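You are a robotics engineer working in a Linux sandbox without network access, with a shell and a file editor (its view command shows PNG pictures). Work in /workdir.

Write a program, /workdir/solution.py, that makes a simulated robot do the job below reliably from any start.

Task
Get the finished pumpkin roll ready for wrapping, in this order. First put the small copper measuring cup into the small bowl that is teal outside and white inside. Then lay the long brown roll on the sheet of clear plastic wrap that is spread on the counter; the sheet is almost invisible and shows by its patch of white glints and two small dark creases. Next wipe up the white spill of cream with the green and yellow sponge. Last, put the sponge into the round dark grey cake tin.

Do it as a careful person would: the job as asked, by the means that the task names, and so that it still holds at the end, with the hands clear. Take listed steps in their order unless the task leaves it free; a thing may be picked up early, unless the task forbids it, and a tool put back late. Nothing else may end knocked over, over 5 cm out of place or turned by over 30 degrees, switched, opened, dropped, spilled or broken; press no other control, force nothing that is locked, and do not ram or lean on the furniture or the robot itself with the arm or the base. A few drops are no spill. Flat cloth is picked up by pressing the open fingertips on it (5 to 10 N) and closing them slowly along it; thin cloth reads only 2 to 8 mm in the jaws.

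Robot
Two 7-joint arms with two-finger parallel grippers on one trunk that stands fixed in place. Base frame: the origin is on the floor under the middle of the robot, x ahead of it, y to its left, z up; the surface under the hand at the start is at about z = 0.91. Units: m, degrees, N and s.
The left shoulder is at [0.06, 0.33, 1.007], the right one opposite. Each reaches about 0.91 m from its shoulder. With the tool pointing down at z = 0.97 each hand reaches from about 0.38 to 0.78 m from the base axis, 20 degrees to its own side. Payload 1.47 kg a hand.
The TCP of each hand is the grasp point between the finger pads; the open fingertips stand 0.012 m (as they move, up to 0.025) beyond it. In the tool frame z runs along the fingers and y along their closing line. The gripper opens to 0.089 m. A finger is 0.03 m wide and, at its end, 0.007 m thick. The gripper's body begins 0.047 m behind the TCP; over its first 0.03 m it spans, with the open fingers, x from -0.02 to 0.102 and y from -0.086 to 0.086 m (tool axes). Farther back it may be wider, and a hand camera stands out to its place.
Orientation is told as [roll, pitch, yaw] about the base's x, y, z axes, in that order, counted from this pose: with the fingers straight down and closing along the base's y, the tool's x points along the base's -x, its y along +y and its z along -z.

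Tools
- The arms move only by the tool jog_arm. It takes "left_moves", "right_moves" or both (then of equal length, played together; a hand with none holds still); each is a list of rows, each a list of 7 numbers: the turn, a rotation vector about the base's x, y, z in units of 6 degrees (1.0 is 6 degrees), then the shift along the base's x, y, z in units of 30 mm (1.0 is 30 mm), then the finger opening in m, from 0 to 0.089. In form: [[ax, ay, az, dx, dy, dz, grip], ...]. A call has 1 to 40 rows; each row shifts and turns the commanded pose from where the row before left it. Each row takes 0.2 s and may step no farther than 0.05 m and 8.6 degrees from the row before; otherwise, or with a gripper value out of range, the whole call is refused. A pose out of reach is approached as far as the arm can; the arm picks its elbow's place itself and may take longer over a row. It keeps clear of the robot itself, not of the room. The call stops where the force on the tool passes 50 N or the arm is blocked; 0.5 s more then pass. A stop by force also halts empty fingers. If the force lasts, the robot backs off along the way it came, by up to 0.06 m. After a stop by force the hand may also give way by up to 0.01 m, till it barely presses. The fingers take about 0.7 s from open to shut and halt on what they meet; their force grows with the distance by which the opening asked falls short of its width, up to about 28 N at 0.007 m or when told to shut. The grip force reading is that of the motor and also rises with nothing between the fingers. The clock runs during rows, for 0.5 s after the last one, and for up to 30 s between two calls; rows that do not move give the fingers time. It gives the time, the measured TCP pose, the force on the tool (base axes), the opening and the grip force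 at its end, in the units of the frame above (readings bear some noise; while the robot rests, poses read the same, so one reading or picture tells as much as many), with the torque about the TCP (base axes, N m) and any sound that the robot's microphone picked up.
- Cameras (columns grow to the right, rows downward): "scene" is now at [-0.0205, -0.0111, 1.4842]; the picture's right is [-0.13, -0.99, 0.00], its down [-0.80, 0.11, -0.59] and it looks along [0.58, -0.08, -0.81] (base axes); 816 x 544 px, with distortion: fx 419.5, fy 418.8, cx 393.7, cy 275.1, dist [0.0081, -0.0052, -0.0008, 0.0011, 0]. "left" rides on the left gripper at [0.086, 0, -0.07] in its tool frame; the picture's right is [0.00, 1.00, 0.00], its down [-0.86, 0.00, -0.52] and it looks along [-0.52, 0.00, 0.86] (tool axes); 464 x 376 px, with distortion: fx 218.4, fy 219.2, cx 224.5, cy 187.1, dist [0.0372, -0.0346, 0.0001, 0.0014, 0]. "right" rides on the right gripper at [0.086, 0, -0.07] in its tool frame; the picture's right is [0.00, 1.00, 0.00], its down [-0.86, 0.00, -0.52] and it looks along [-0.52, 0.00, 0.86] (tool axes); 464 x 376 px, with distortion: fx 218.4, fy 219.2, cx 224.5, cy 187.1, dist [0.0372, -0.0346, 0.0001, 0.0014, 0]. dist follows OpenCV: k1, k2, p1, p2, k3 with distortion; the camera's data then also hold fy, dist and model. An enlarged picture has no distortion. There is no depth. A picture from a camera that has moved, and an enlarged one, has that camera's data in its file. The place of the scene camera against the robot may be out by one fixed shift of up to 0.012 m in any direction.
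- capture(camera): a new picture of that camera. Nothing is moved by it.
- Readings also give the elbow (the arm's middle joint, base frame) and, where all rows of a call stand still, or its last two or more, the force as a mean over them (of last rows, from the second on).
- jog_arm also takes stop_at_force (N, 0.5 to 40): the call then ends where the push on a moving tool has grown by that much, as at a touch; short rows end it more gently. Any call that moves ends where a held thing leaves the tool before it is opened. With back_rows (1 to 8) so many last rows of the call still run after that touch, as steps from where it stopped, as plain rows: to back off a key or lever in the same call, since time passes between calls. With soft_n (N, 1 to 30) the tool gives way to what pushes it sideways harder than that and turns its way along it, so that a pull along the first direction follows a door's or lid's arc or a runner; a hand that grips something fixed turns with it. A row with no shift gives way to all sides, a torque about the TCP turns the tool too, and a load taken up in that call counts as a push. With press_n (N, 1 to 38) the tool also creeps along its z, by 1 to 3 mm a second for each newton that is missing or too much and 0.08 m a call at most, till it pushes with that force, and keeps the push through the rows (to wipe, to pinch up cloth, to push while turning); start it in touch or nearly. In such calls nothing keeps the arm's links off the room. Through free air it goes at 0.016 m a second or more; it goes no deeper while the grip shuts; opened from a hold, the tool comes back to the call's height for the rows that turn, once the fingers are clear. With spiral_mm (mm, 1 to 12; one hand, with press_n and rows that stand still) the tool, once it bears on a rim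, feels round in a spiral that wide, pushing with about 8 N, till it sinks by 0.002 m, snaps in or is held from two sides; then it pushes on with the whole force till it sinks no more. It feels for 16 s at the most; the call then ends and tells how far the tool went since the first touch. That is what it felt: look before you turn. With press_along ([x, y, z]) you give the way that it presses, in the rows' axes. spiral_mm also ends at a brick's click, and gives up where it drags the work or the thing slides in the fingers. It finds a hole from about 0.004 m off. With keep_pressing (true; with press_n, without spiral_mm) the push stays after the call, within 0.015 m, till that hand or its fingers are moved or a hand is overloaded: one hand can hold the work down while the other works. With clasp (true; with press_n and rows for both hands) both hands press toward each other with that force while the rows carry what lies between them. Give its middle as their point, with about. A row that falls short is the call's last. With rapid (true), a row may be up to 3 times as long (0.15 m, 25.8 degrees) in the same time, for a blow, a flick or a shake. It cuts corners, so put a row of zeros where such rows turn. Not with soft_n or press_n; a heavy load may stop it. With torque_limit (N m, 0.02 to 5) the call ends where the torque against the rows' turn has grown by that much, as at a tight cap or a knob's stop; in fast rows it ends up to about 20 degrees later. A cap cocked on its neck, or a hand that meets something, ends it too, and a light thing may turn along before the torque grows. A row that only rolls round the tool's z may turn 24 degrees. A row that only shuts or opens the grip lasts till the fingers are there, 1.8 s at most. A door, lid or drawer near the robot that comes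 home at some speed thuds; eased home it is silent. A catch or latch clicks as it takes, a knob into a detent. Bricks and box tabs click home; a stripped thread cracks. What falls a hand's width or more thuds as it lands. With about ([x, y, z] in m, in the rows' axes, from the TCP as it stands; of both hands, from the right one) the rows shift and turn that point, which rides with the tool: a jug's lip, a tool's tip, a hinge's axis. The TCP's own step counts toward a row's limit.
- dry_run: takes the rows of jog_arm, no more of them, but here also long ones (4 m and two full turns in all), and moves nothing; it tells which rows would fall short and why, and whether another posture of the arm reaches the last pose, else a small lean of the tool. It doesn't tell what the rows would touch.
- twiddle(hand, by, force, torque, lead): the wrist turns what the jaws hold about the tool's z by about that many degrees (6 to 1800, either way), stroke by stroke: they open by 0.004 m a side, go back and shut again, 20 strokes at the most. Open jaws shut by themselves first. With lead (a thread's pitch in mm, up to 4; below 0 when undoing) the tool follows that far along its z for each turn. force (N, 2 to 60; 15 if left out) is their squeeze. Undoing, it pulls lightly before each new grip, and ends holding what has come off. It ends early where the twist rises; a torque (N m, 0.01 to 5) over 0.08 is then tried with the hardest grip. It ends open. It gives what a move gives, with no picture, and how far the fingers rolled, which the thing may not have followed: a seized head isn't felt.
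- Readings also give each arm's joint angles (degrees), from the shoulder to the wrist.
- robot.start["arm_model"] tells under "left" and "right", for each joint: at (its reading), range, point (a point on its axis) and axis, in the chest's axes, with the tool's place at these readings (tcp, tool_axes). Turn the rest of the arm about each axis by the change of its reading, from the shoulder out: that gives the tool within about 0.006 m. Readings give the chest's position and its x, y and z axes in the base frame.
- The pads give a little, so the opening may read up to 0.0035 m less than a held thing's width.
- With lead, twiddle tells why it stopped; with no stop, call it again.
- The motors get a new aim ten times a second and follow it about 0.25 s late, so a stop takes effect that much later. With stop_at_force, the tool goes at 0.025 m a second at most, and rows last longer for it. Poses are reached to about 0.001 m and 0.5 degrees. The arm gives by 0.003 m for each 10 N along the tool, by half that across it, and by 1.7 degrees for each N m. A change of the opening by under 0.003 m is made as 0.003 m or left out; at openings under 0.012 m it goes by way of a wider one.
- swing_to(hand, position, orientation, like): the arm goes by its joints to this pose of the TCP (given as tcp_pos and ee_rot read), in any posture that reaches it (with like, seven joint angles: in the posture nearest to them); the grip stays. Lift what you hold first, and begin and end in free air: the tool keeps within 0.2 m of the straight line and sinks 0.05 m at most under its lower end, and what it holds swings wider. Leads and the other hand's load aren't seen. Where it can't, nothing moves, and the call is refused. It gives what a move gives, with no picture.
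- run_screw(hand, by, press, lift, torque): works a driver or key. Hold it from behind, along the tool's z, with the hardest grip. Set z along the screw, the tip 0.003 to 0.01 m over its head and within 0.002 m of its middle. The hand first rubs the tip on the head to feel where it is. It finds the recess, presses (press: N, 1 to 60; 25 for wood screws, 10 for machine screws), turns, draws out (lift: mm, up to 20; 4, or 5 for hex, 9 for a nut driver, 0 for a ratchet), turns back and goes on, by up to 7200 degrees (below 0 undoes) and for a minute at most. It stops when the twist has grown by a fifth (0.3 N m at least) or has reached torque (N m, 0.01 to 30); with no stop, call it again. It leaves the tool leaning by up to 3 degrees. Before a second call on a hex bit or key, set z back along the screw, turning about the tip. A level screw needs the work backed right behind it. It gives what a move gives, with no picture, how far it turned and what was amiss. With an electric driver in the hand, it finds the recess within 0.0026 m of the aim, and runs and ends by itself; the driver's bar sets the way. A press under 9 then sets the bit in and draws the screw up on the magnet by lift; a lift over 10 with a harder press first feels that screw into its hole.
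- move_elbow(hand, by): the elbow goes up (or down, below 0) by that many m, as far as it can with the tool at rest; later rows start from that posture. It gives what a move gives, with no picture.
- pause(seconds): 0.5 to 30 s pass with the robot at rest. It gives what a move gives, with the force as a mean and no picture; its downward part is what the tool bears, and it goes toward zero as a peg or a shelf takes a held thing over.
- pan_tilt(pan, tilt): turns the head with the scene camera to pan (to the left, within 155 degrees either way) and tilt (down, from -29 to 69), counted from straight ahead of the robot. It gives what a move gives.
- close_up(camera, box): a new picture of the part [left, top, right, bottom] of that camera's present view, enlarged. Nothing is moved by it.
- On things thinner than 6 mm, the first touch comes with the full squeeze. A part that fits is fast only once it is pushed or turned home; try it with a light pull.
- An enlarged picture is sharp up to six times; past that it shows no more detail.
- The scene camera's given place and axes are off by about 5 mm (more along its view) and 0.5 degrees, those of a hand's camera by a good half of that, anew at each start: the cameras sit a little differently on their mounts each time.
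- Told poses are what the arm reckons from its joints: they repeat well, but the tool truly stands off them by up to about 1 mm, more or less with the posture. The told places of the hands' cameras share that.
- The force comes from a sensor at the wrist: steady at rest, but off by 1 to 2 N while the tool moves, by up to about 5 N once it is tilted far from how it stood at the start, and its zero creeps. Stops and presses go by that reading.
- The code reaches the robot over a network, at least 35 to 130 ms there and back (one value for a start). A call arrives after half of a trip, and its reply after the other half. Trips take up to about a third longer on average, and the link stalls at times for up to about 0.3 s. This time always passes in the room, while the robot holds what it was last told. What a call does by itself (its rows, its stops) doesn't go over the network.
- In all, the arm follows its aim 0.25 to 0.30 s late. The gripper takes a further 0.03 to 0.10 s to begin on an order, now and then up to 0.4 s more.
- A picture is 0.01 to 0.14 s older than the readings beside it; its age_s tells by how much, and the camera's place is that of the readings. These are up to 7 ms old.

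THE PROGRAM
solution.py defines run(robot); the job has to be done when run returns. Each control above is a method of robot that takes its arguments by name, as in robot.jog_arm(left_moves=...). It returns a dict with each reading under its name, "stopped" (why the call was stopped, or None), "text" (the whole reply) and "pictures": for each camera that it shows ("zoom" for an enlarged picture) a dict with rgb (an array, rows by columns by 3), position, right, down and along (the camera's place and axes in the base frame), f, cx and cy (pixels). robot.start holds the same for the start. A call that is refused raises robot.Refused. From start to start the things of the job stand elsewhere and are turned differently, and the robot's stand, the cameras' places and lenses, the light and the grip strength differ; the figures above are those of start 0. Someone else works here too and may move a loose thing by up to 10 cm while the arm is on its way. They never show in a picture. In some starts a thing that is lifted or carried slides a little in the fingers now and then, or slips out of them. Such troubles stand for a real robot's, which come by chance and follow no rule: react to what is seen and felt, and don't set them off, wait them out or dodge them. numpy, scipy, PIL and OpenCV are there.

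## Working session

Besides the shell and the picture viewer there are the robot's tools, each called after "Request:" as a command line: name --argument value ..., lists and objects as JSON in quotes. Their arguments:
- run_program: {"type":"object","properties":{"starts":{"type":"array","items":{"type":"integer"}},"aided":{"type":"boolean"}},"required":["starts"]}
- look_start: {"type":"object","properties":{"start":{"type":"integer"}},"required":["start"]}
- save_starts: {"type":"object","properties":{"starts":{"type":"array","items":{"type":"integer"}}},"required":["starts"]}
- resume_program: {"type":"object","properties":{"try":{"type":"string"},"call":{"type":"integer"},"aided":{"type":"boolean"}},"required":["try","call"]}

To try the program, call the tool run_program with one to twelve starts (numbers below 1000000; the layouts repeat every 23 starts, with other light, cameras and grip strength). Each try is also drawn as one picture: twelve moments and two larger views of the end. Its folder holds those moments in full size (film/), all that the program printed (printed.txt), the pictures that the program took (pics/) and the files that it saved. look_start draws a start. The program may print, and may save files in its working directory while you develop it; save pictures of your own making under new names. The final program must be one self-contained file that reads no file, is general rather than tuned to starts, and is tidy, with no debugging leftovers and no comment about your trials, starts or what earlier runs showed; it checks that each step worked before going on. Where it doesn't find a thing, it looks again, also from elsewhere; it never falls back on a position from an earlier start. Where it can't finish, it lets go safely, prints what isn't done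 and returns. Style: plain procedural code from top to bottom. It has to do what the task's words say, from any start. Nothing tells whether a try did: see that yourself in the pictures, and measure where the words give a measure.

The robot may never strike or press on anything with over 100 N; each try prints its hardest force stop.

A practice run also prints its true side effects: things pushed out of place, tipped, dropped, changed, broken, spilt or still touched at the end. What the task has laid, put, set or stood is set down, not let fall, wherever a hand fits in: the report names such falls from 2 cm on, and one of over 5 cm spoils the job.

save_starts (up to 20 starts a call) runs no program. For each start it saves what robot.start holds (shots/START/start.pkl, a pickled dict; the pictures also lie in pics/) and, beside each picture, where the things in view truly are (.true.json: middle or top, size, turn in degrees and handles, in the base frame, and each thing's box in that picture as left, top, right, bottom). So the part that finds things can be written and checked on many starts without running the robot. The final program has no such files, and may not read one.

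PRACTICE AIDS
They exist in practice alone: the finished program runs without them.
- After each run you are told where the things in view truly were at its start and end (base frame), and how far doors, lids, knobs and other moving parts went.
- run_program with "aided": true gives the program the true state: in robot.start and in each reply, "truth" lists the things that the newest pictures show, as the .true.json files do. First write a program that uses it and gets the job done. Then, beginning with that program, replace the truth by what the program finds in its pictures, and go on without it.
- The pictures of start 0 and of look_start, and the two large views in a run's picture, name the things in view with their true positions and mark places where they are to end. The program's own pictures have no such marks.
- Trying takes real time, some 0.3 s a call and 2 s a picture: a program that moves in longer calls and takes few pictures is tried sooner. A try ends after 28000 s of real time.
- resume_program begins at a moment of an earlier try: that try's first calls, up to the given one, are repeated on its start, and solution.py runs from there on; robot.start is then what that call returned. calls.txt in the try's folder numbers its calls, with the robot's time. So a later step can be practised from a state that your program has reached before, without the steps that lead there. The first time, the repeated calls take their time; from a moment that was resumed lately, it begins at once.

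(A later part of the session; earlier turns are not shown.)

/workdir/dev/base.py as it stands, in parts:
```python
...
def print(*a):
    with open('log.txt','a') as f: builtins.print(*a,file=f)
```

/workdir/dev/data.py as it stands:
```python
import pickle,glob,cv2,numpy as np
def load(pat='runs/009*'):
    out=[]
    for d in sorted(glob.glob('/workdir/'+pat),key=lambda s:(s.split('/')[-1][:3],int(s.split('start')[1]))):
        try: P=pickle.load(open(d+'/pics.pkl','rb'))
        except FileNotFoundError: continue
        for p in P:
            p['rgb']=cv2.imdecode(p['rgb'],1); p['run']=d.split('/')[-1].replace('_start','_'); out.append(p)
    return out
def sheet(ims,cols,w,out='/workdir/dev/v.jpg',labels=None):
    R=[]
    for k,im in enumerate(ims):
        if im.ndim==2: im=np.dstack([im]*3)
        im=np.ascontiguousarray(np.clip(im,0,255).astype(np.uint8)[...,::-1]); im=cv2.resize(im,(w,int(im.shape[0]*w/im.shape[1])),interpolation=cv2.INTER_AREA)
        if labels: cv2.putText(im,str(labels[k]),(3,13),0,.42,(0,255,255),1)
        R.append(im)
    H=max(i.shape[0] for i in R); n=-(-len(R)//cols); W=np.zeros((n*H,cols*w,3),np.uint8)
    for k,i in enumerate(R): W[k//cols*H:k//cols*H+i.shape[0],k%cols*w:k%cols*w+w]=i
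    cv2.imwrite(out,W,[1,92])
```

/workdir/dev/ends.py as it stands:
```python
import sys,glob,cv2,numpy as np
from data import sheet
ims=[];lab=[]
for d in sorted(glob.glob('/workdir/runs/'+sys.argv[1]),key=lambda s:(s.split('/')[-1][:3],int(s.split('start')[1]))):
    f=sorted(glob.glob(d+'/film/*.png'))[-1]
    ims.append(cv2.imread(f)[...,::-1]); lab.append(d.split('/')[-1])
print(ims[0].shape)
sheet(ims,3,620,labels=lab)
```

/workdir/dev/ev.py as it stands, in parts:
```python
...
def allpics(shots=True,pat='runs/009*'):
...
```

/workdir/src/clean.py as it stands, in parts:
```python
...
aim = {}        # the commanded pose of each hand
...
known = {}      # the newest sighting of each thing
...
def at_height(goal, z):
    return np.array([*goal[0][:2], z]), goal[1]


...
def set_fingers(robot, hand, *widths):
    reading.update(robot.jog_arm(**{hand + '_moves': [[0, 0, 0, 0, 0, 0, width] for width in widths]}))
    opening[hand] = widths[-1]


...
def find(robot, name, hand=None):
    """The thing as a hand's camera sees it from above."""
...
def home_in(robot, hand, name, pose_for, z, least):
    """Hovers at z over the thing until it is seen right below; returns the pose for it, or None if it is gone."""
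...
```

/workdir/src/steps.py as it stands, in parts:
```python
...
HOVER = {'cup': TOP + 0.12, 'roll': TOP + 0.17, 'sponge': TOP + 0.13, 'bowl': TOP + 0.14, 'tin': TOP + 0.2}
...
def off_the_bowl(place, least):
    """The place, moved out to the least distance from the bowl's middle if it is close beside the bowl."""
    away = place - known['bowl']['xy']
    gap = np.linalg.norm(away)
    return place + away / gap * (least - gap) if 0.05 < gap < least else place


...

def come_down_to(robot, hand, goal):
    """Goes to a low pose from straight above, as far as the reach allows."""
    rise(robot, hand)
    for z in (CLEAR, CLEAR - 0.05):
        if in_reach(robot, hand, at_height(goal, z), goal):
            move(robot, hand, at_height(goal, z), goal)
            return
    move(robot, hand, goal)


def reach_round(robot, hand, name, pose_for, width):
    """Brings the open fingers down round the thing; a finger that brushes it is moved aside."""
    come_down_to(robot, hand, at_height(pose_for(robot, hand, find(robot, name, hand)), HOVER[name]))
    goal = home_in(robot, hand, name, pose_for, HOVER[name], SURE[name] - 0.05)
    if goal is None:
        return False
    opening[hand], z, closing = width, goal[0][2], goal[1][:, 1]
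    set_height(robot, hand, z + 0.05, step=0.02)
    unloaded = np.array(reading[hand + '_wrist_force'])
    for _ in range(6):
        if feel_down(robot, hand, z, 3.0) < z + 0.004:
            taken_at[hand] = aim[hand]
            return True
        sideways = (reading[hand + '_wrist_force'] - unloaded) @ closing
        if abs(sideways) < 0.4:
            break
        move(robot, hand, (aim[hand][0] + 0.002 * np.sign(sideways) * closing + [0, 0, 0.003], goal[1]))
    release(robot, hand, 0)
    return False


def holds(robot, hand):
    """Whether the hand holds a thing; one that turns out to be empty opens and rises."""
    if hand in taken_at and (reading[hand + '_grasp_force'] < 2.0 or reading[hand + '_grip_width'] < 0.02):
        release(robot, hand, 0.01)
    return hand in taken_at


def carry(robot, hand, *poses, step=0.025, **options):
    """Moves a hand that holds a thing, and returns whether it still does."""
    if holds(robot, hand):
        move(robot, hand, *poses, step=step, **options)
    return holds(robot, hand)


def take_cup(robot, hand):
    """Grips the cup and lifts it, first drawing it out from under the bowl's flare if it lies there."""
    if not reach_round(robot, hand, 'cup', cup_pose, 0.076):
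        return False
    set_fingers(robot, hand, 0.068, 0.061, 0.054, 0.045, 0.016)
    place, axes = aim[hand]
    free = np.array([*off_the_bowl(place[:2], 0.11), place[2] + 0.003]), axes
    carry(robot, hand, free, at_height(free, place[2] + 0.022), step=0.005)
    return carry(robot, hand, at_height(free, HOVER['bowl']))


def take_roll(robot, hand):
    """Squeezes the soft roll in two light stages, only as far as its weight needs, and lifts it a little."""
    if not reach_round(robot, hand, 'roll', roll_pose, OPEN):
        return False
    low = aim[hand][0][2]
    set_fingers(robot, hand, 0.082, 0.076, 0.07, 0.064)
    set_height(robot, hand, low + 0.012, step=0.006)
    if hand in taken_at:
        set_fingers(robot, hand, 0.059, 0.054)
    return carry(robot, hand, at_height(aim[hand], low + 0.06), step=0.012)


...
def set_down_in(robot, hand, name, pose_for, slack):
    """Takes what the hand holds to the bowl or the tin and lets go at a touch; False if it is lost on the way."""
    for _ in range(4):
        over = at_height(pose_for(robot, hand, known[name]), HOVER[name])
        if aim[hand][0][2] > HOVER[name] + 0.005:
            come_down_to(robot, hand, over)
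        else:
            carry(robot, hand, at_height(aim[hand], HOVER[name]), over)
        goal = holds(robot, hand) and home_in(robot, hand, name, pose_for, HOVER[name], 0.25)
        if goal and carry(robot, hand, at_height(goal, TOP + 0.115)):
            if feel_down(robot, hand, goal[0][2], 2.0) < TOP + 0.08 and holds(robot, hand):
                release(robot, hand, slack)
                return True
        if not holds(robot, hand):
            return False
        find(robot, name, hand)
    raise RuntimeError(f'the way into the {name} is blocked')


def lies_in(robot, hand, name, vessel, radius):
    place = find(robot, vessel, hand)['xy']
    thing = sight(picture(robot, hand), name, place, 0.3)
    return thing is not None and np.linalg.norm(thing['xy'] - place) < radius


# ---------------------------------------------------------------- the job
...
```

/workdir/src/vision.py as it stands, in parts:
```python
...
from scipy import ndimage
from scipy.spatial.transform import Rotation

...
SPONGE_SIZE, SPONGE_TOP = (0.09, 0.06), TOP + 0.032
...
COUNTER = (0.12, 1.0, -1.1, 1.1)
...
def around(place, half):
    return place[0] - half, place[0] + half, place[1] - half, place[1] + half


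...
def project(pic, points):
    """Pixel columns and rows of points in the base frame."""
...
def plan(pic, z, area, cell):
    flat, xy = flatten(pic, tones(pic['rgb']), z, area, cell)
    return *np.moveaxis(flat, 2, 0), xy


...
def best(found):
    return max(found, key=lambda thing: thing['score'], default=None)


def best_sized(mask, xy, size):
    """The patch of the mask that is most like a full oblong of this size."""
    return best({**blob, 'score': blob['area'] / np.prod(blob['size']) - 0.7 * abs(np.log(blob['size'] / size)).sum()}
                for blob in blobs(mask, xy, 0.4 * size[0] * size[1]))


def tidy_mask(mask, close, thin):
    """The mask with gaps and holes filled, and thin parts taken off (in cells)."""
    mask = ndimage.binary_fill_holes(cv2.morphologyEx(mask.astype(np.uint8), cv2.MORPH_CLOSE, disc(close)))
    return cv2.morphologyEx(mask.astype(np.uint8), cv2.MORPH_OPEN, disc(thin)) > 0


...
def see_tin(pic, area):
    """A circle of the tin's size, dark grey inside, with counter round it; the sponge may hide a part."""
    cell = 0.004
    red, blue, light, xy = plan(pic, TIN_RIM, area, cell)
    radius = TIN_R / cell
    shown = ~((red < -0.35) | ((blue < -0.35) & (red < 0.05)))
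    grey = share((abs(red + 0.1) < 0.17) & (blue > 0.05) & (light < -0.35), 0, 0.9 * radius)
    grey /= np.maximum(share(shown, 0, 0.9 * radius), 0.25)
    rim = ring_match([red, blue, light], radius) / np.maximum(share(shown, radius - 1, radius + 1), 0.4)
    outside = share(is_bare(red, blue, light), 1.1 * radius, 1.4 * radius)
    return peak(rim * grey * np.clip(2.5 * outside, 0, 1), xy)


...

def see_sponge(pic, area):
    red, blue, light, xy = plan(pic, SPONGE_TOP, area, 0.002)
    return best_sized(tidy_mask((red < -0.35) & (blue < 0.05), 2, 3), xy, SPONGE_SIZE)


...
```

Request:
run_program --starts '[101,104,105,106,107,108,109,110,111,112,113,114]' --aided true

```text
start 101: the program ran to its end; ended at 240 s after 195 calls; force stops 0; side effects: sponge was dropped, not set down; sponge was let fall 20 cm into its place; picture: runs/020_start101/film.png
truly, at the start (base frame, m): copper measuring cup middle [0.549, -0.528, 0.925], turned 158.0 degrees; cereal bowl middle [0.689, -0.156, 0.944], turned 178.0 degrees; pumpkin roll middle [0.38, -0.161, 0.946]; plastic wrap sheet middle [0.425, -0.396, 0.91], its own corners [[0.245, -0.245, 0.91], [0.312, -0.495, 0.91], [0.605, -0.545, 0.91], [0.536, -0.327, 0.91]], 96% lying open; sponge middle [0.294, 0.193, 0.926]; cake tin middle [0.499, 0.216, 0.947], turned -78.0 degrees; tap lever middle [0.545, -0.093, 0.967], turned to 0.0 degrees (shut 0.0, open 55.0)
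truly, at the end (base frame, m): copper measuring cup middle [0.679, -0.16, 0.933], turned -161.0 degrees; cereal bowl middle [0.689, -0.156, 0.944], turned 178.0 degrees; pumpkin roll middle [0.431, -0.408, 0.946]; plastic wrap sheet middle [0.425, -0.396, 0.91], its own corners [[0.245, -0.245, 0.91], [0.312, -0.495, 0.91], [0.601, -0.544, 0.91], [0.536, -0.327, 0.91]], 96% lying open; sponge middle [0.552, 0.233, 0.96]; cake tin middle [0.499, 0.216, 0.947], turned -78.0 degrees
truly, parts that move: tap lever turns from 0 (shut) to 55 (open) degrees: 0 at the start, 0 to 0 on the way, 0 at the end
Stopped: the sponge was not found.
Not done: sponge into tin.

start 104: the program ran to its end; ended at 255 s after 220 calls; force stops 0; side effects: sponge was dropped, not set down; sponge was let fall 8 cm into its place; picture: runs/020_start104/film.png
truly, at the start (base frame, m): copper measuring cup middle [0.405, -0.532, 0.925], turned 21.0 degrees; cereal bowl middle [0.68, -0.27, 0.944], turned -90.0 degrees; pumpkin roll middle [0.38, -0.161, 0.946]; plastic wrap sheet middle [0.425, -0.396, 0.91], its own corners [[0.245, -0.245, 0.91], [0.312, -0.495, 0.91], [0.605, -0.545, 0.91], [0.536, -0.327, 0.91]], 96% lying open; sponge middle [0.445, 0.083, 0.926]; cake tin middle [0.433, 0.357, 0.947], turned 116.0 degrees; tap lever middle [0.545, -0.093, 0.967], turned to 0.0 degrees (shut 0.0, open 55.0)
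truly, at the end (base frame, m): copper measuring cup middle [0.692, -0.262, 0.933], turned 49.0 degrees; cereal bowl middle [0.68, -0.27, 0.944], turned -90.0 degrees; pumpkin roll middle [0.426, -0.398, 0.946]; plastic wrap sheet middle [0.425, -0.395, 0.91], its own corners [[0.245, -0.245, 0.91], [0.312, -0.495, 0.91], [0.605, -0.545, 0.91], [0.536, -0.327, 0.91]], 96% lying open; sponge middle [0.425, 0.357, 0.93]; cake tin middle [0.433, 0.357, 0.947], turned 116.0 degrees
truly, parts that move: tap lever turns from 0 (shut) to 55 (open) degrees: 0 at the start, 0 to 0 on the way, 0 at the end
All four steps are done.

start 105: the program ran to its end; ended at 249 s after 193 calls; force stops 0; side effects: sponge was dropped, not set down; sponge was let fall 26 cm into its place; picture: runs/020_start105/film.png
truly, at the start (base frame, m): copper measuring cup middle [0.534, -0.395, 0.925], turned -178.0 degrees; cereal bowl middle [0.68, -0.17, 0.944], turned -90.0 degrees; pumpkin roll middle [0.38, -0.061, 0.946]; plastic wrap sheet middle [0.425, -0.296, 0.91], its own corners [[0.245, -0.145, 0.91], [0.312, -0.395, 0.91], [0.605, -0.445, 0.91], [0.536, -0.227, 0.91]], 96% lying open; sponge middle [0.249, 0.318, 0.926]; cake tin middle [0.47, 0.27, 0.947], turned -90.0 degrees; tap lever middle [0.545, 0.007, 0.967], turned to 0.0 degrees (shut 0.0, open 55.0)
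truly, at the end (base frame, m): copper measuring cup middle [0.673, -0.173, 0.933], turned -146.0 degrees; cereal bowl middle [0.68, -0.17, 0.944], turned -90.0 degrees; pumpkin roll middle [0.428, -0.297, 0.946]; plastic wrap sheet middle [0.425, -0.296, 0.91], its own corners [[0.245, -0.145, 0.91], [0.312, -0.395, 0.91], [0.605, -0.445, 0.91], [0.536, -0.227, 0.91]], 96% lying open; sponge middle [0.229, 0.14, 0.926]; cake tin middle [0.47, 0.27, 0.947], turned -90.0 degrees
truly, parts that move: tap lever turns from 0 (shut) to 55 (open) degrees: 0 at the start, 0 to 0 on the way, 0 at the end
Stopped: the sponge was not found.
Not done: sponge into tin.

start 106: the program ran to its end; ended at 297 s after 235 calls; force stops 0; side effects: sponge was dropped, not set down; sponge was let fall 22 cm into its place; picture: runs/020_start106/film.png
truly, at the start (base frame, m): copper measuring cup middle [0.56, -0.474, 0.925], turned 125.0 degrees; cereal bowl middle [0.686, -0.216, 0.944], turned -177.0 degrees; pumpkin roll middle [0.38, -0.161, 0.946]; plastic wrap sheet middle [0.425, -0.396, 0.91], its own corners [[0.245, -0.245, 0.91], [0.312, -0.495, 0.91], [0.605, -0.545, 0.91], [0.536, -0.327, 0.91]], 96% lying open; sponge middle [0.3, 0.1, 0.926]; cake tin middle [0.343, 0.266, 0.947], turned 178.0 degrees; tap lever middle [0.545, -0.093, 0.967], turned to 0.0 degrees (shut 0.0, open 55.0)
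truly, at the end (base frame, m): copper measuring cup middle [0.679, -0.212, 0.933], turned 166.0 degrees; cereal bowl middle [0.686, -0.216, 0.944], turned -177.0 degrees; pumpkin roll middle [0.433, -0.401, 0.946]; plastic wrap sheet middle [0.425, -0.396, 0.91], its own corners [[0.245, -0.245, 0.91], [0.312, -0.495, 0.91], [0.605, -0.545, 0.91], [0.536, -0.327, 0.91]], 96% lying open; sponge middle [0.343, 0.27, 0.93]; cake tin middle [0.343, 0.266, 0.947], turned 178.0 degrees
truly, parts that move: tap lever turns from 0 (shut) to 55 (open) degrees: 0 at the start, 0 to 0 on the way, 0 at the end
All four steps are done.

start 107: the program ran to its end; ended at 200 s after 163 calls; force stops 0; side effects: none; picture: runs/020_start107/film.png
truly, at the start (base frame, m): copper measuring cup middle [0.391, -0.361, 0.925], turned 155.0 degrees; cereal bowl middle [0.68, -0.115, 0.944], turned -95.0 degrees; pumpkin roll middle [0.38, -0.161, 0.946]; plastic wrap sheet middle [0.425, -0.396, 0.91], its own corners [[0.245, -0.245, 0.91], [0.312, -0.495, 0.91], [0.605, -0.545, 0.91], [0.536, -0.327, 0.91]], 96% lying open; sponge middle [0.281, 0.195, 0.926]; cake tin middle [0.479, 0.306, 0.947], turned 86.0 degrees; tap lever middle [0.545, -0.093, 0.967], turned to 0.0 degrees (shut 0.0, open 55.0)
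truly, at the end (base frame, m): copper measuring cup middle [0.679, -0.132, 0.942], turned -105.0 degrees; cereal bowl middle [0.68, -0.115, 0.944], turned -95.0 degrees; pumpkin roll middle [0.418, -0.39, 0.945]; plastic wrap sheet middle [0.425, -0.396, 0.91], its own corners [[0.245, -0.245, 0.91], [0.312, -0.495, 0.91], [0.605, -0.545, 0.91], [0.536, -0.327, 0.91]], 96% lying open; sponge middle [0.475, 0.305, 0.93]; cake tin middle [0.479, 0.306, 0.947], turned 86.0 degrees
truly, parts that move: tap lever turns from 0 (shut) to 55 (open) degrees: 0 at the start, 0 to 0 on the way, 0 at the end
All four steps are done.

start 108: the program ran to its end; ended at 266 s after 199 calls; force stops 0; side effects: none; picture: runs/020_start108/film.png
truly, at the start (base frame, m): copper measuring cup middle [0.338, -0.417, 0.925], turned -64.0 degrees; cereal bowl middle [0.68, -0.17, 0.944], turned -90.0 degrees; pumpkin roll middle [0.38, -0.061, 0.946]; plastic wrap sheet middle [0.425, -0.296, 0.91], its own corners [[0.245, -0.145, 0.91], [0.312, -0.395, 0.91], [0.605, -0.445, 0.91], [0.536, -0.227, 0.91]], 96% lying open; sponge middle [0.261, 0.229, 0.926]; cake tin middle [0.493, 0.336, 0.947], turned 112.0 degrees; tap lever middle [0.545, 0.007, 0.967], turned to 0.0 degrees (shut 0.0, open 55.0)
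truly, at the end (base frame, m): copper measuring cup middle [0.688, -0.168, 0.933], turned -10.0 degrees; cereal bowl middle [0.68, -0.17, 0.944], turned -90.0 degrees; pumpkin roll middle [0.421, -0.302, 0.946]; plastic wrap sheet middle [0.425, -0.296, 0.91], its own corners [[0.245, -0.145, 0.91], [0.312, -0.395, 0.91], [0.605, -0.445, 0.91], [0.536, -0.227, 0.91]], 96% lying open; sponge middle [0.483, 0.335, 0.93]; cake tin middle [0.493, 0.336, 0.947], turned 112.0 degrees
truly, parts that move: tap lever turns from 0 (shut) to 55 (open) degrees: 0 at the start, 0 to 0 on the way, 0 at the end
All four steps are done.

start 109: the program ran to its end; ended at 218 s after 169 calls; force stops 0; side effects: sponge on the floor; picture: runs/020_start109/film.png
truly, at the start (base frame, m): copper measuring cup middle [0.368, -0.865, 0.925], turned 141.0 degrees; cereal bowl middle [0.667, -0.542, 0.944], turned -99.0 degrees; pumpkin roll middle [0.38, -0.561, 0.946]; plastic wrap sheet middle [0.425, -0.796, 0.91], its own corners [[0.245, -0.645, 0.91], [0.312, -0.895, 0.91], [0.605, -0.945, 0.91], [0.536, -0.727, 0.91]], 96% lying open; sponge middle [0.241, -0.133, 0.926]; cake tin middle [0.497, -0.22, 0.947], turned 167.0 degrees; tap lever middle [0.545, -0.493, 0.967], turned to 0.0 degrees (shut 0.0, open 55.0)
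truly, at the end (base frame, m): copper measuring cup middle [0.662, -0.543, 0.933], turned -175.0 degrees; cereal bowl middle [0.667, -0.542, 0.944], turned -99.0 degrees; pumpkin roll middle [0.426, -0.795, 0.946]; plastic wrap sheet middle [0.425, -0.796, 0.91], its own corners [[0.245, -0.645, 0.91], [0.312, -0.895, 0.91], [0.605, -0.945, 0.91], [0.536, -0.727, 0.91]], 96% lying open; cake tin middle [0.497, -0.22, 0.947], turned 167.0 degrees; tap lever middle [0.545, -0.493, 0.967], turned to 0.0 degrees (shut 0.0, open 55.0)
truly, parts that move: tap lever turns from 0 (shut) to 55 (open) degrees: 0 at the start, 0 to 0 on the way, 0 at the end; kitchen scale tare button slides from 0 (shut) to 2 (open) mm: -0 at the start, -0 to -0 on the way, -0 at the end; wrap drawer slides from 0 (shut) to 400 (open) mm: 0 at the start, 0 to 0 on the way, 0 at the end; dial turns from 0 (shut) to 355 (open) degrees: 0 at the start, 0 to 0 on the way, 0 at the end
Stopped: the sponge was not found.
Not done: sponge into tin.

start 110: the program ran to its end; ended at 219 s after 182 calls; force stops 0; side effects: sponge was dropped, not set down; sponge was let fall 11 cm into its place; picture: runs/020_start110/film.png
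truly, at the start (base frame, m): copper measuring cup middle [0.402, -0.451, 0.925], turned -179.0 degrees; cereal bowl middle [0.667, -0.089, 0.944], turned 22.0 degrees; pumpkin roll middle [0.38, -0.111, 0.946]; plastic wrap sheet middle [0.425, -0.346, 0.91], its own corners [[0.245, -0.195, 0.91], [0.312, -0.445, 0.91], [0.605, -0.495, 0.91], [0.536, -0.277, 0.91]], 96% lying open; sponge middle [0.247, 0.297, 0.926]; cake tin middle [0.475, 0.331, 0.947], turned -83.0 degrees; tap lever middle [0.545, -0.043, 0.967], turned to 0.0 degrees (shut 0.0, open 55.0)
truly, at the end (base frame, m): copper measuring cup middle [0.661, -0.095, 0.933], turned -137.0 degrees; cereal bowl middle [0.667, -0.089, 0.944], turned 22.0 degrees; pumpkin roll middle [0.429, -0.346, 0.945]; plastic wrap sheet middle [0.425, -0.346, 0.91], its own corners [[0.245, -0.195, 0.91], [0.312, -0.445, 0.91], [0.605, -0.495, 0.91], [0.536, -0.277, 0.91]], 96% lying open; sponge middle [0.474, 0.336, 0.93]; cake tin middle [0.475, 0.331, 0.947], turned -83.0 degrees
truly, parts that move: tap lever turns from 0 (shut) to 55 (open) degrees: 0 at the start, 0 to 0 on the way, 0 at the end
All four steps are done.

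start 111: the program ran to its end; ended at 200 s after 147 calls; force stops 0; side effects: none; picture: runs/020_start111/film.png
truly, at the start (base frame, m): copper measuring cup middle [0.467, -0.529, 0.925], turned -117.0 degrees; cereal bowl middle [0.68, -0.27, 0.944], turned -90.0 degrees; pumpkin roll middle [0.38, -0.161, 0.946]; plastic wrap sheet middle [0.425, -0.396, 0.91], its own corners [[0.245, -0.245, 0.91], [0.312, -0.495, 0.91], [0.605, -0.545, 0.91], [0.536, -0.327, 0.91]], 96% lying open; sponge middle [0.242, 0.147, 0.926]; cake tin middle [0.505, 0.215, 0.947], turned -163.0 degrees; tap lever middle [0.545, -0.093, 0.967], turned to 0.0 degrees (shut 0.0, open 55.0)
truly, at the end (base frame, m): copper measuring cup middle [0.688, -0.275, 0.933], turned -36.0 degrees; cereal bowl middle [0.68, -0.27, 0.944], turned -90.0 degrees; pumpkin roll middle [0.429, -0.407, 0.946]; plastic wrap sheet middle [0.425, -0.396, 0.91], its own corners [[0.245, -0.245, 0.91], [0.312, -0.495, 0.91], [0.605, -0.545, 0.91], [0.536, -0.327, 0.91]], 96% lying open; sponge middle [0.498, 0.215, 0.93]; cake tin middle [0.505, 0.215, 0.947], turned -163.0 degrees
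truly, parts that move: tap lever turns from 0 (shut) to 55 (open) degrees: 0 at the start, 0 to 0 on the way, 0 at the end
All four steps are done.

start 112: the program ran to its end; ended at 230 s after 195 calls; force stops 0; side effects: none; picture: runs/020_start112/film.png
truly, at the start (base frame, m): copper measuring cup middle [0.465, -0.529, 0.925], turned 100.0 degrees; cereal bowl middle [0.68, -0.27, 0.944], turned -90.0 degrees; pumpkin roll middle [0.38, -0.161, 0.946]; plastic wrap sheet middle [0.425, -0.396, 0.91], its own corners [[0.245, -0.245, 0.91], [0.312, -0.495, 0.91], [0.605, -0.545, 0.91], [0.536, -0.327, 0.91]], 96% lying open; sponge middle [0.278, 0.224, 0.926]; cake tin middle [0.424, 0.41, 0.947], turned -2.0 degrees; tap lever middle [0.545, -0.093, 0.967], turned to 0.0 degrees (shut 0.0, open 55.0)
truly, at the end (base frame, m): copper measuring cup middle [0.674, -0.267, 0.933], turned 155.0 degrees; cereal bowl middle [0.68, -0.27, 0.944], turned -90.0 degrees; pumpkin roll middle [0.433, -0.403, 0.946]; plastic wrap sheet middle [0.425, -0.396, 0.91], its own corners [[0.245, -0.245, 0.91], [0.312, -0.495, 0.91], [0.605, -0.545, 0.91], [0.536, -0.327, 0.91]], 96% lying open; sponge middle [0.412, 0.407, 0.93]; cake tin middle [0.424, 0.41, 0.947], turned -2.0 degrees
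truly, parts that move: tap lever turns from 0 (shut) to 55 (open) degrees: 0 at the start, 0 to 0 on the way, 0 at the end
All four steps are done.

start 113: the program ran to its end; ended at 291 s after 219 calls; force stops 0; side effects: sponge was dropped, not set down; picture: runs/020_start113/film.png
truly, at the start (base frame, m): copper measuring cup middle [0.545, -0.304, 0.925], turned -82.0 degrees; cereal bowl middle [0.68, -0.17, 0.944], turned -90.0 degrees; pumpkin roll middle [0.38, -0.061, 0.946]; plastic wrap sheet middle [0.425, -0.296, 0.91], its own corners [[0.245, -0.145, 0.91], [0.312, -0.395, 0.91], [0.605, -0.445, 0.91], [0.536, -0.227, 0.91]], 96% lying open; sponge middle [0.463, 0.171, 0.926]; cake tin middle [0.464, 0.469, 0.947], turned -51.0 degrees; tap lever middle [0.545, 0.007, 0.967], turned to 0.0 degrees (shut 0.0, open 55.0)
truly, at the end (base frame, m): copper measuring cup middle [0.689, -0.162, 0.933], turned -23.0 degrees; cereal bowl middle [0.68, -0.17, 0.944], turned -90.0 degrees; pumpkin roll middle [0.432, -0.292, 0.945]; plastic wrap sheet middle [0.425, -0.296, 0.91], its own corners [[0.245, -0.145, 0.91], [0.312, -0.395, 0.91], [0.605, -0.445, 0.91], [0.536, -0.227, 0.91]], 96% lying open; sponge middle [0.453, 0.464, 0.93]; cake tin middle [0.464, 0.469, 0.947], turned -51.0 degrees
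truly, parts that move: tap lever turns from 0 (shut) to 55 (open) degrees: 0 at the start, 0 to 0 on the way, 0 at the end
All four steps are done.

start 114: the program ran to its end; ended at 215 s after 179 calls; force stops 0; side effects: copper cup was dropped, not set down; copper measuring cup was let fall 6 cm into its place; picture: runs/020_start114/film.png
truly, at the start (base frame, m): copper measuring cup middle [0.498, -0.423, 0.925], turned 149.0 degrees; cereal bowl middle [0.68, -0.17, 0.944], turned -90.0 degrees; pumpkin roll middle [0.38, -0.061, 0.946]; plastic wrap sheet middle [0.425, -0.296, 0.91], its own corners [[0.245, -0.145, 0.91], [0.312, -0.395, 0.91], [0.605, -0.445, 0.91], [0.536, -0.227, 0.91]], 96% lying open; sponge middle [0.256, 0.383, 0.926]; cake tin middle [0.5, 0.343, 0.947], turned 75.0 degrees; tap lever middle [0.545, 0.007, 0.967], turned to 0.0 degrees (shut 0.0, open 55.0)
truly, at the end (base frame, m): copper measuring cup middle [0.675, -0.176, 0.938], turned -176.0 degrees; cereal bowl middle [0.68, -0.17, 0.944], turned -90.0 degrees; pumpkin roll middle [0.428, -0.307, 0.946]; plastic wrap sheet middle [0.425, -0.296, 0.91], its own corners [[0.245, -0.145, 0.91], [0.312, -0.395, 0.91], [0.605, -0.445, 0.91], [0.536, -0.227, 0.91]], 96% lying open; sponge middle [0.493, 0.345, 0.93]; cake tin middle [0.5, 0.343, 0.947], turned 75.0 degrees
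truly, parts that move: tap lever turns from 0 (shut) to 55 (open) degrees: 0 at the start, 0 to 0 on the way, 0 at the end
All four steps are done.
```

```bash
cd /workdir; for s in 104 106 110 113 114; do echo "--- $s"; grep -E "INJECT|TRUTH (sp|cop)|==|set_fingers|feel_down" runs/020_start$s/log.txt | grep -v "release/set_fingers.*w 0.08" | awk -v s=$s '/== lay/{if(s==114)exit} /== wipe/{p=1} (p||s==114)' | sed 's/ F \[[^]]*\]//; s/STOP.*/STOP/; s/ \[[-0-9]*, [-0-9]*, [-0-9]*\]//' | cut -c1-110; done
```

```text
--- 104
== wipe_spill
134 156.9 take_sponge/set_fingers/h l [0.447, 0.081, 0.947] w 0.0493 6.5  
   INJECT wipe_spill 2
   TRUTH sponge [0.447, 0.082, 0.926] -> [0.449, 0.088, 0.926] 
136 159.5 release/set_fingers/h l [0.446, 0.082, 1.041] w 0.0768 0.0  
152 177.2 take_sponge/set_fingers/h l [0.452, 0.087, 0.947] w 0.0495 6.5  
== put_in_sponge
   INJECT put_in_sponge 3
   TRUTH sponge [0.426, 0.36, 1.084] -> [0.415, 0.367, 0.93] 
178 213.9 release/set_fingers/h l [0.426, 0.359, 1.023] w 0.0768 0.2  
202 234.7 take_sponge/set_fingers/h l [0.414, 0.367, 0.946] w 0.0493 7.3  
212 247.7 release/set_fingers/h l [0.422, 0.358, 0.949] w 0.0748 0.1  
--- 106
== wipe_spill
148 178.8 take_sponge/set_fingers/h l [0.3, 0.102, 0.948] w 0.0459 7.7  
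   INJECT wipe_spill 4
   TRUTH sponge [0.348, -0.009, 1.153] -> [0.285, 0.076, 0.926] 
162 208.8 release/set_fingers/h l [0.272, 0.083, 1.2] w 0.0732 0.0  
176 223.0 take_sponge/set_fingers/h l [0.286, 0.077, 0.948] w 0.0459 6.9  
== put_in_sponge
   INJECT put_in_sponge 1
   TRUTH sponge [0.301, 0.282, 1.193] -> [0.309, 0.289, 0.93] 
197 255.7 release/set_fingers/h l [0.339, 0.274, 1.143] w 0.0735 0.0  
217 275.9 take_sponge/set_fingers/h l [0.307, 0.29, 0.946] w 0.0484 7.5  
227 289.6 release/set_fingers/h l [0.34, 0.271, 0.949] w 0.0744 0.0  
--- 110
== wipe_spill
114 138.6 take_sponge/set_fingers/h l [0.248, 0.298, 0.947] w 0.0489 6.7  
== put_in_sponge
   INJECT put_in_sponge 2
   TRUTH sponge [0.47, 0.332, 1.084] -> [0.467, 0.332, 0.93] 
140 178.0 release/set_fingers/h l [0.47, 0.332, 1.023] w 0.0764 0.1  
164 199.1 take_sponge/set_fingers/h l [0.465, 0.333, 0.946] w 0.0483 7.6  
174 212.1 release/set_fingers/h l [0.47, 0.336, 0.949] w 0.074 0.0  
--- 113
== wipe_spill
135 165.2 take_sponge/set_fingers/h l [0.468, 0.172, 0.947] w 0.048 6.7  
   INJECT wipe_spill 8
   TRUTH sponge [0.348, 0.088, 1.153] -> [0.311, 0.117, 0.926] 
149 198.8 release/set_fingers/h l [0.289, 0.136, 1.209] w 0.0764 0.1  
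165 215.3 take_sponge/set_fingers/h l [0.315, 0.114, 0.947] w 0.0491 6.0  
== put_in_sponge
   INJECT put_in_sponge 3
   TRUTH sponge [0.294, 0.163, 1.19] -> [0.362, 0.342, 0.926] 
182 248.8 release/set_fingers/h l [0.343, 0.356, 1.206] w 0.0764 0.1  
201 268.6 take_sponge/set_fingers/h l [0.366, 0.342, 0.946] w 0.0468 7.4  
   TRUTH sponge [0.453, 0.466, 0.934] -> [0.453, 0.464, 0.93] 
211 282.7 release/set_fingers/h l [0.458, 0.468, 0.955] w 0.0751 0.0  
--- 114
== put_in_cup
21 28.4 take_cup/set_fingers/h r [0.505, -0.431, 0.944] w 0.0548 25.2  
   INJECT put_in_cup 3
   TRUTH copper measuring cup [0.497, -0.424, 0.95] -> [0.517, -0.332, 0.927] 178
24 33.0 release/set_fingers/h r [0.504, -0.432, 1.05] w 0.0703 0.0  
44 52.7 take_cup/set_fingers/h r [0.526, -0.327, 0.945] w 0.0491 27.0  
   TRUTH copper measuring cup [0.518, -0.33, 1.019] -> [0.678, -0.17, 0.936] 174
49 59.9 release/set_fingers/h r [0.68, -0.174, 1.051] w 0.0265 0.1  
72 82.5 take_cup/set_fingers/h r [0.692, -0.166, 0.953] w 0.0512 27.3  
83 96.5 release/set_fingers/h r [0.683, -0.174, 0.972] w 0.05 0.0  
```

```bash
cd /workdir; for s in 101 105 107 108 109 111 112; do echo "--- $s"; grep -A2 -E "INJECT" runs/020_start$s/log.txt | grep -v "^--" | sed 's/ F \[[^]]*\]//; s/STOP.*/STOP/; s/ \[[-0-9]*, [-0-9]*, [-0-9]*\]//' | cut -c1-110 | tr '\n' ' ' | sed 's/ *INJECT/\nINJECT/g'; echo; done; grep -l "left the tool" runs/020*/log.txt; grep -B1 "left the tool" runs/020*/log.txt | cut -c1-150; python dev/ends.py '020*' 
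```

```text
--- 101

INJECT put_in_cup 1    TRUTH copper measuring cup [0.548, -0.528, 0.948] -> [0.551, -0.525, 0.925] 0 23 30.7 carry/h r [0.562, -0.533, 1.03] w 0.0611 0.0
INJECT lay_roll_on_wrap 3    TRUTH pumpkin roll [0.381, -0.161, 0.947] -> [0.394, -0.157, 0.946]  84 98.5 carry/h r [0.384, -0.159, 1.005] w 0.0865 0.0
INJECT put_in_sponge 1    TRUTH sponge [0.382, 0.245, 1.174] -> [0.552, 0.233, 0.96]  156 190.9 come_down_to/h l [0.483, 0.222, 1.179] w 0.0663 0.1  ['thud'] 
--- 105

INJECT put_in_cup 1 22 28.3 carry/h r [0.546, -0.394, 0.956] w 0.0604 0.1   23 29.3 release/set_fingers/h r [0.546, -0.395, 0.956] w 0.0704 0.4
INJECT lay_roll_on_wrap 2    TRUTH pumpkin roll [0.381, -0.063, 0.981] -> [0.387, -0.084, 0.946]  87 100.7 carry/h r [0.392, -0.116, 1.004] w 0.0856 0.1
INJECT put_in_sponge 2    TRUTH sponge [0.289, 0.141, 1.186] -> [0.229, 0.14, 0.926]  155 194.9 travel/h l [0.356, 0.256, 1.205] w 0.0664 0.0  ['thud'] 
--- 107

INJECT put_in_cup 1    TRUTH copper measuring cup [0.391, -0.36, 0.925] -> [0.406, -0.355, 0.928] 8 22 30.6 carry/h r [0.401, -0.364, 0.956] w 0.0621 0.5   
--- 108

INJECT lay_roll_on_wrap 1 64 80.2 carry/h r [0.381, -0.061, 0.991] w 0.086 0.1   65 81.6 release/set_fingers/h r [0.381, -0.061, 0.991] w 0.0888 0.1
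INJECT wipe_spill 3    TRUTH sponge [0.344, 0.094, 0.926] -> [0.35, 0.089, 0.926]  126 169.6 carry/h l [0.348, 0.093, 1.038] w 0.0668 0.1
INJECT put_in_sponge 1    TRUTH sponge [0.301, 0.166, 1.191] -> [0.347, 0.25, 0.926]  161 224.9 travel/h l [0.348, 0.269, 1.207] w 0.0668 0.0  ['thud'] 
--- 109

INJECT put_in_cup 3 22 28.2 carry/h r [0.376, -0.871, 0.966] w 0.0616 0.0   23 29.1 release/set_fingers/h r [0.376, -0.871, 0.966] w 0.0716 0.0
INJECT put_in_sponge 3    TRUTH sponge [0.299, -0.398, 1.194] -> [0.242, -0.232, 0.943]  129 167.9 travel/h r [0.374, -0.246, 1.197] w 0.0664 0.1   
--- 111

INJECT put_in_sponge 3    TRUTH sponge [0.274, 0.074, 1.175] -> [0.33, 0.17, 0.926]  108 154.4 travel/h l [0.362, 0.218, 1.198] w 0.0664 0.1  ['thud'] 
--- 112

INJECT put_in_cup 1 22 28.6 carry/h r [0.468, -0.541, 0.957] w 0.0614 0.0   23 29.7 release/set_fingers/h r [0.468, -0.541, 0.957] w 0.0717 0.1
INJECT lay_roll_on_wrap 2    TRUTH pumpkin roll [0.38, -0.162, 0.979] -> [0.379, -0.192, 0.946]  81 95.5 carry/h r [0.392, -0.217, 1.006] w 0.0848 0.0
INJECT put_in_sponge 4    TRUTH sponge [0.275, 0.08, 1.176] -> [0.343, 0.269, 0.926]  149 183.4 travel/h l [0.325, 0.292, 1.206] w 0.0666 0.2  ['thud'] 
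runs/020_start114/log.txt
runs/020_start114/log.txt-   TRUTH copper measuring cup [0.518, -0.33, 1.019] -> [0.678, -0.17, 0.936] 174
runs/020_start114/log.txt:48 58.9 carry/h r [0.68, -0.174, 1.051] [0, 20, -166] F [0.0, 0.0, -0.1] w 0.016 0.0 STOP stopped in row 10 (right hand): th
(400, 640, 3)
```

View /workdir/dev/v.jpg

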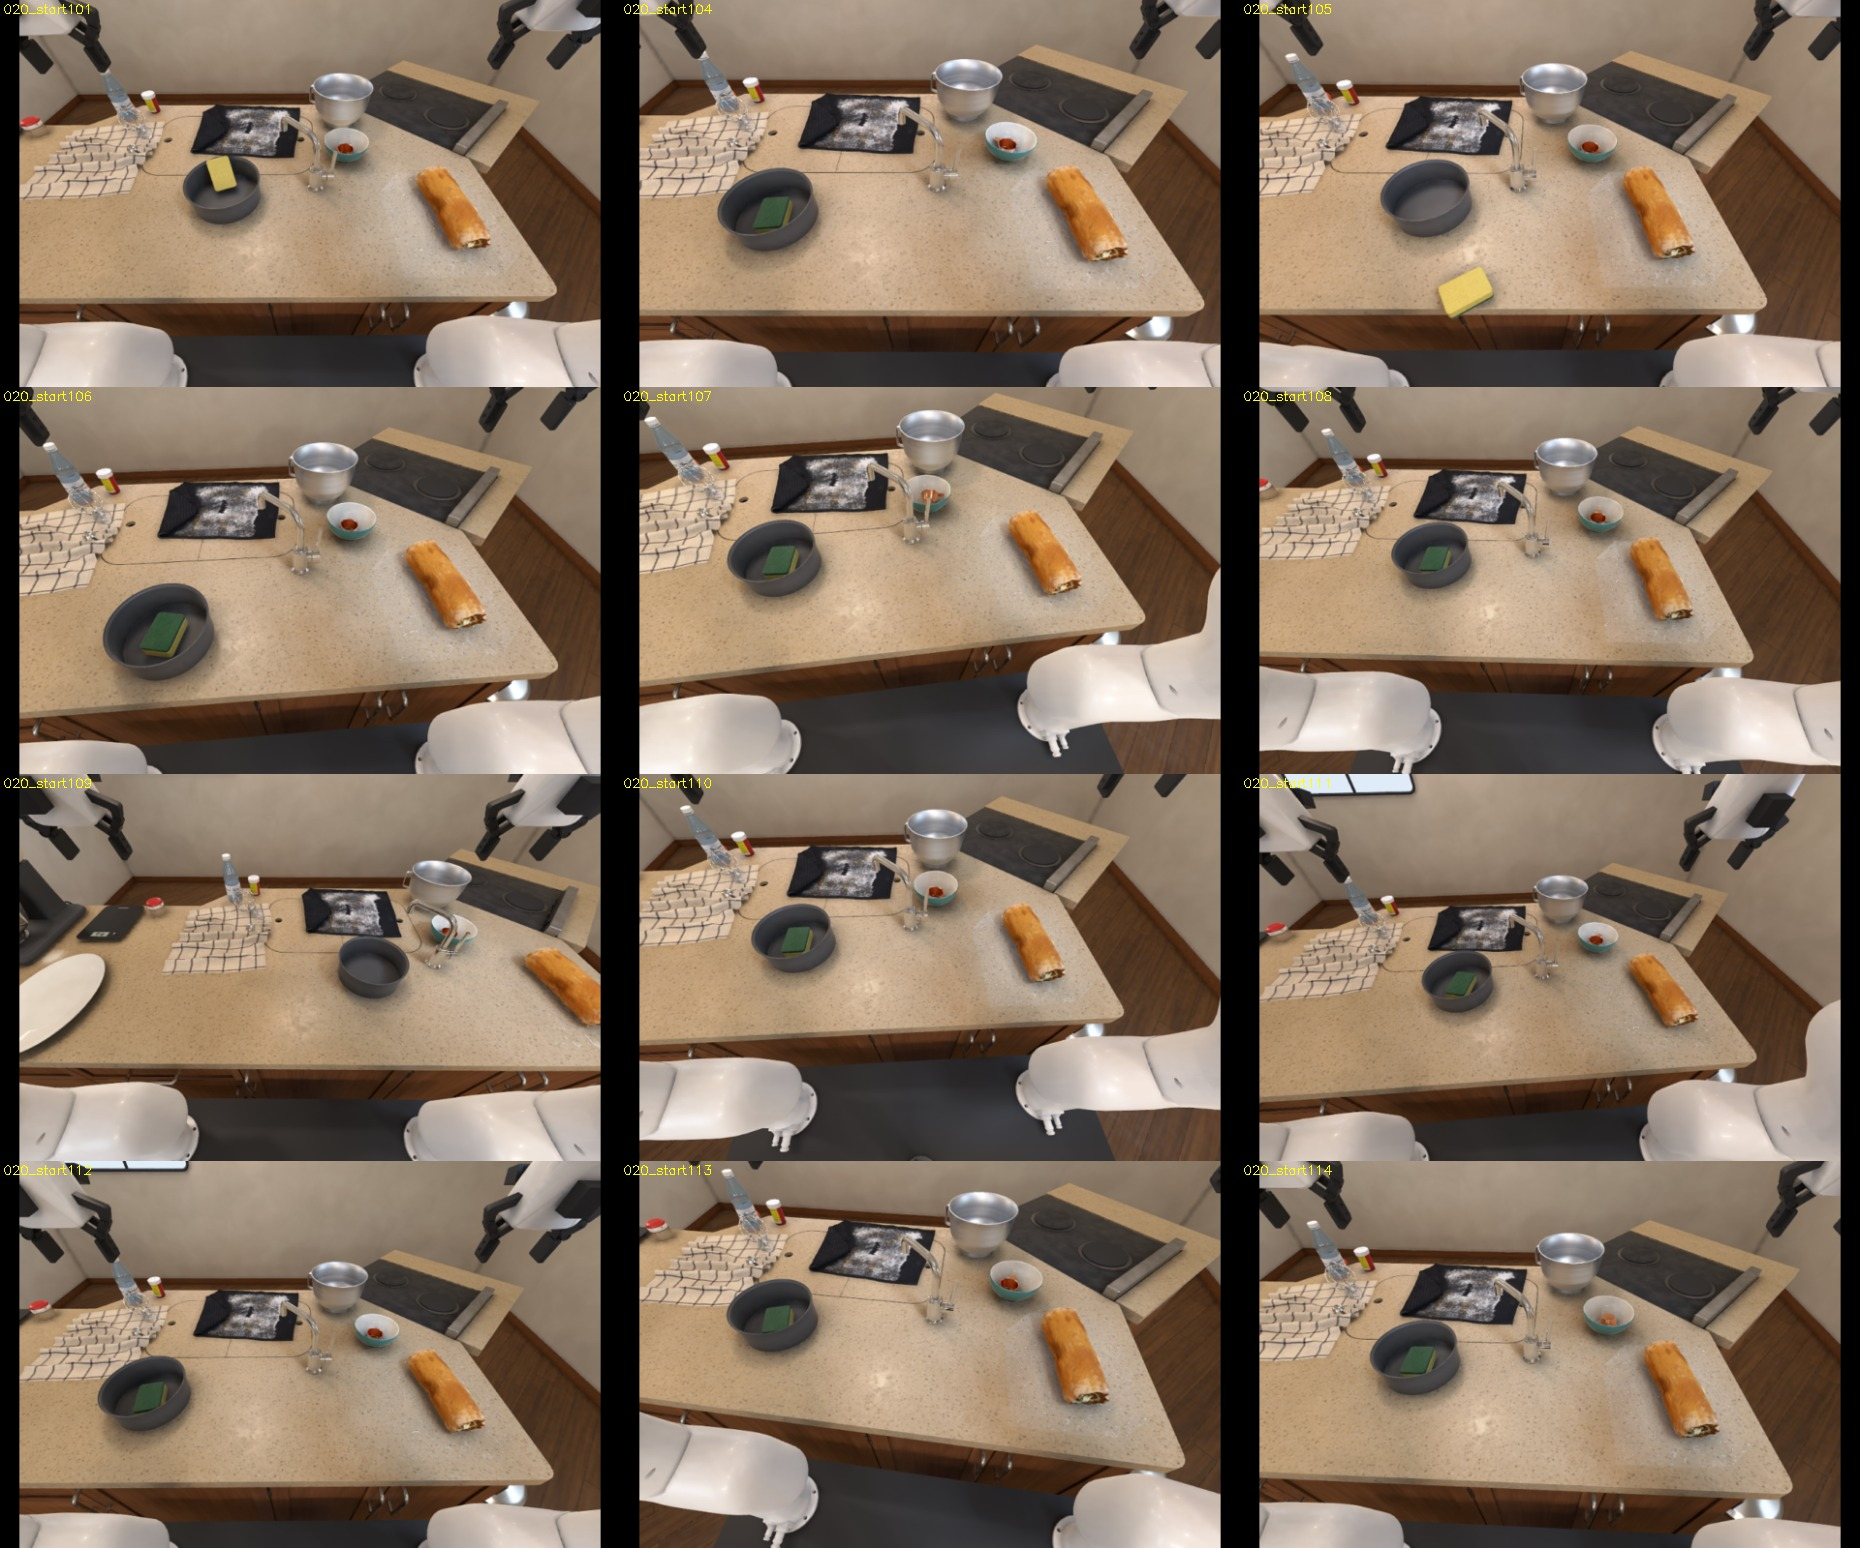

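```bash
cd /workdir; cat > dev/t21.py <<'E'
from ev import *
from vision import *
for run,c,z in (('105',(.229,.14),SPONGE_TOP),('101',(.552,.233),.975)):
  for p in load('runs/020_start'+run)[-19:]:
    u,v=project(p,np.array([*c,z]))
    if not(20<u<p['rgb'].shape[1]-20 and 20<v<250): continue
    r,b,l,xy=plan(p,z,around(c,.012),.002); print(run,p['cam'],np.round([np.median(r),np.median(b),np.median(l)],2),end=' | ')
E
cd dev; python t21.py
```

```text
105 left [-0.01 -0.42  0.18] | 105 left [-0.03 -0.43  0.19] | 105 left [-0.02 -0.4   0.19] | 105 left [ 0.   -0.45  0.19] | 101 left [-0.13  0.23 -0.89] | 101 left [-0.04 -0.38  0.14] | 101 scene [-0.02 -0.42  0.18] | 101 left [-0.04 -0.4   0.16] | 101 scene [-0.01 -0.43  0.18] | 101 scene [-0.01 -0.43  0.19] | 101 left [-0.03 -0.41  0.13] | 101 left [-0.04 -0.38  0.14] | 101 left [-0.06 -0.36  0.15] | 
```

```bash
cd /workdir; python - <<'E'
def sub(s,a,b):
    assert s.count(a)==1,(s.count(a),a); return s.replace(a,b)
s=open('src/vision.py').read()
s=sub(s,'''def see_sponge(pic, area):
    red, blue, light, xy = plan(pic, SPONGE_TOP, area, 0.002)
    return best_sized(tidy_mask((red < -0.35) & (blue < 0.05), 2, 3), xy, SPONGE_SIZE)
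''','''def sponge_faces(red, blue, light):
    return (red < -0.35) & (blue < 0.05), (red < 0.06) & (blue < -0.27) & (light > -0.25)


def see_sponge(pic, area):
    """A green or a yellow oblong of the sponge's size."""
    red, blue, light, xy = plan(pic, SPONGE_TOP, area, 0.002)
    faces = sponge_faces(red, blue, light)
    return best(filter(None, (best_sized(tidy_mask(face, 2, 3), xy, SPONGE_SIZE) for face in faces)))
''')
open('src/vision.py','w').write(s)

s=open('src/steps.py').read()
s=sub(s,'''def reach_round(''','''def bring(robot, hand, goal, z):
    """Takes what the hand holds to a pose: at the height z, or from above if the hand is higher."""
    if aim[hand][0][2] > z + 0.005:
        come_down_to(robot, hand, goal)
        return holds(robot, hand)
    return carry(robot, hand, at_height(aim[hand], z), at_height(goal, z), goal)


def reach_round(''')
a=s.index('def take_cup'); b=s.index('def take_roll')
s=s[:a]+'''def glide_toward_bowl(robot, hand):
    """Carries the cup low over the free counter, up to where the bowl or the roll is near."""
    start, axes = aim[hand]
    way = np.linspace(start[:2], known['bowl']['xy'], 40)
    near = np.linalg.norm(way - way[-1], axis=1) < 0.15
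    if 'roll' in known:
        near |= cdist(way, known['roll']['points']).min(axis=1) < 0.09
    return carry(robot, hand, (np.array([*way[np.argmax(near)], start[2]]), axes), stop_at_force=4.0)


def take_cup(robot, hand):
    """Grips the cup and lifts it a little, first drawing it out from under the bowl's flare if it lies there."""
    if not reach_round(robot, hand, 'cup', cup_pose, 0.076):
        return False
    set_fingers(robot, hand, 0.068, 0.061, 0.054, 0.045, 0.016)
    place, axes = aim[hand]
    free = np.array([*off_the_bowl(place[:2], 0.11), place[2] + 0.003]), axes
    carry(robot, hand, free, at_height(free, place[2] + 0.035), step=0.005)
    return glide_toward_bowl(robot, hand)


'''+s[b:]
s=sub(s,'''        over = at_height(pose_for(robot, hand, known[name]), HOVER[name])
        if aim[hand][0][2] > HOVER[name] + 0.005:
            come_down_to(robot, hand, over)
        else:
            carry(robot, hand, at_height(aim[hand], HOVER[name]), over)
        goal = holds(robot, hand) and home_in(robot, hand, name, pose_for, HOVER[name], 0.25)
''','''        over = at_height(pose_for(robot, hand, known[name]), HOVER[name])
        goal = bring(robot, hand, over, HOVER[name]) and home_in(robot, hand, name, pose_for, HOVER[name], 0.25)
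''')
s=sub(s,'''        find(robot, vessel, hand)
        if (holds(robot, hand) or take(robot, hand)) and set_down_in(robot, hand, vessel, pose_for, slack):
            if lies_in(robot, hand, name, vessel, radius):
                return
''','''        if not holds(robot, hand):
            find(robot, vessel, hand)
            if not take(robot, hand):
                continue
        if set_down_in(robot, hand, vessel, pose_for, slack) and lies_in(robot, hand, name, vessel, radius):
            return
''')
s=sub(s,'''    come_down_to(robot, hand, goal)
    if not holds(robot, hand):
        return False
    z = feel''','''    if not bring(robot, hand, goal, HOVER['sponge']):
        return False
    z = feel''')
open('src/steps.py','w').write(s)
s=open('src/vision.py').read()
s=sub(s,"from scipy.spatial.transform","from scipy.spatial.distance import cdist\nfrom scipy.spatial.transform")
s=sub(s,"    shown = ~((red < -0.35) | ((blue < -0.35) & (red < 0.05)))","    shown = ~((red < -0.35) | ((blue < -0.35) & (red < 0.05)))")
s=sub(s,'''def sponge_faces(red, blue, light):
    return (red < -0.35) & (blue < 0.05), (red < 0.06) & (blue < -0.27) & (light > -0.25)


''','')
s=sub(s,'''    faces = sponge_faces(red, blue, light)
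''','''    faces = (red < -0.35) & (blue < 0.05), (red < 0.06) & (blue < -0.27) & (light > -0.25)
''')
open('src/vision.py','w').write(s)
E
cat > dev/t22.py <<'E'
from ev import *
from vision import *
from multiprocessing import Pool
P=[p for pat in('runs/020*','runs/016*') for p in load(pat) if not p['zoom']][::2]+[p for p in allpics(True,'runs/none')]
def f(i):
    p=P[i]; red, blue, light, xy = plan(p, SPONGE_TOP, COUNTER, 0.002)
    y=best_sized(tidy_mask((red < 0.06) & (blue < -0.27) & (light > -0.25), 2, 3), xy, SPONGE_SIZE)
    t=[t for k,t in p['all'].items() if 'sponge' in k]
    if y and y['score']>.2 and t: return (p['run'],p['cam'],p['tag'],round(y['score'],2),np.round(y['xy'],2).tolist(),round(np.linalg.norm(y['xy']-t[0]['centre'][:2]),3))
with Pool(4) as q: R=[r for r in q.map(f,range(len(P))) if r]
print(len(P),len(R))
for r in sorted(R,key=lambda r:-r[3])[:40]: print(*r)
E
cd dev; python t22.py
```

```text
503 12
020_105 left find 0.82 [0.23, 0.14] 0.005
020_105 left survey 0.76 [0.23, 0.14] 0.006
020_105 scene guesses 0.69 [0.22, 0.15] 0.017
020_101 left find 0.65 [0.56, 0.24] 0.007
020_101 left find 0.65 [0.55, 0.24] 0.01
020_105 scene guesses 0.59 [0.24, 0.14] 0.012
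020_105 right find 0.51 [0.24, 0.12] 0.024
020_108 right enlarged 0.46 [0.27, 0.16] 0.067
020_101 left find 0.44 [0.56, 0.2] 0.03
020_101 left find 0.41 [0.56, 0.25] 0.018
020_101 scene survey 0.36 [0.58, 0.25] 0.035
020_101 scene guesses 0.34 [0.59, 0.25] 0.041
```

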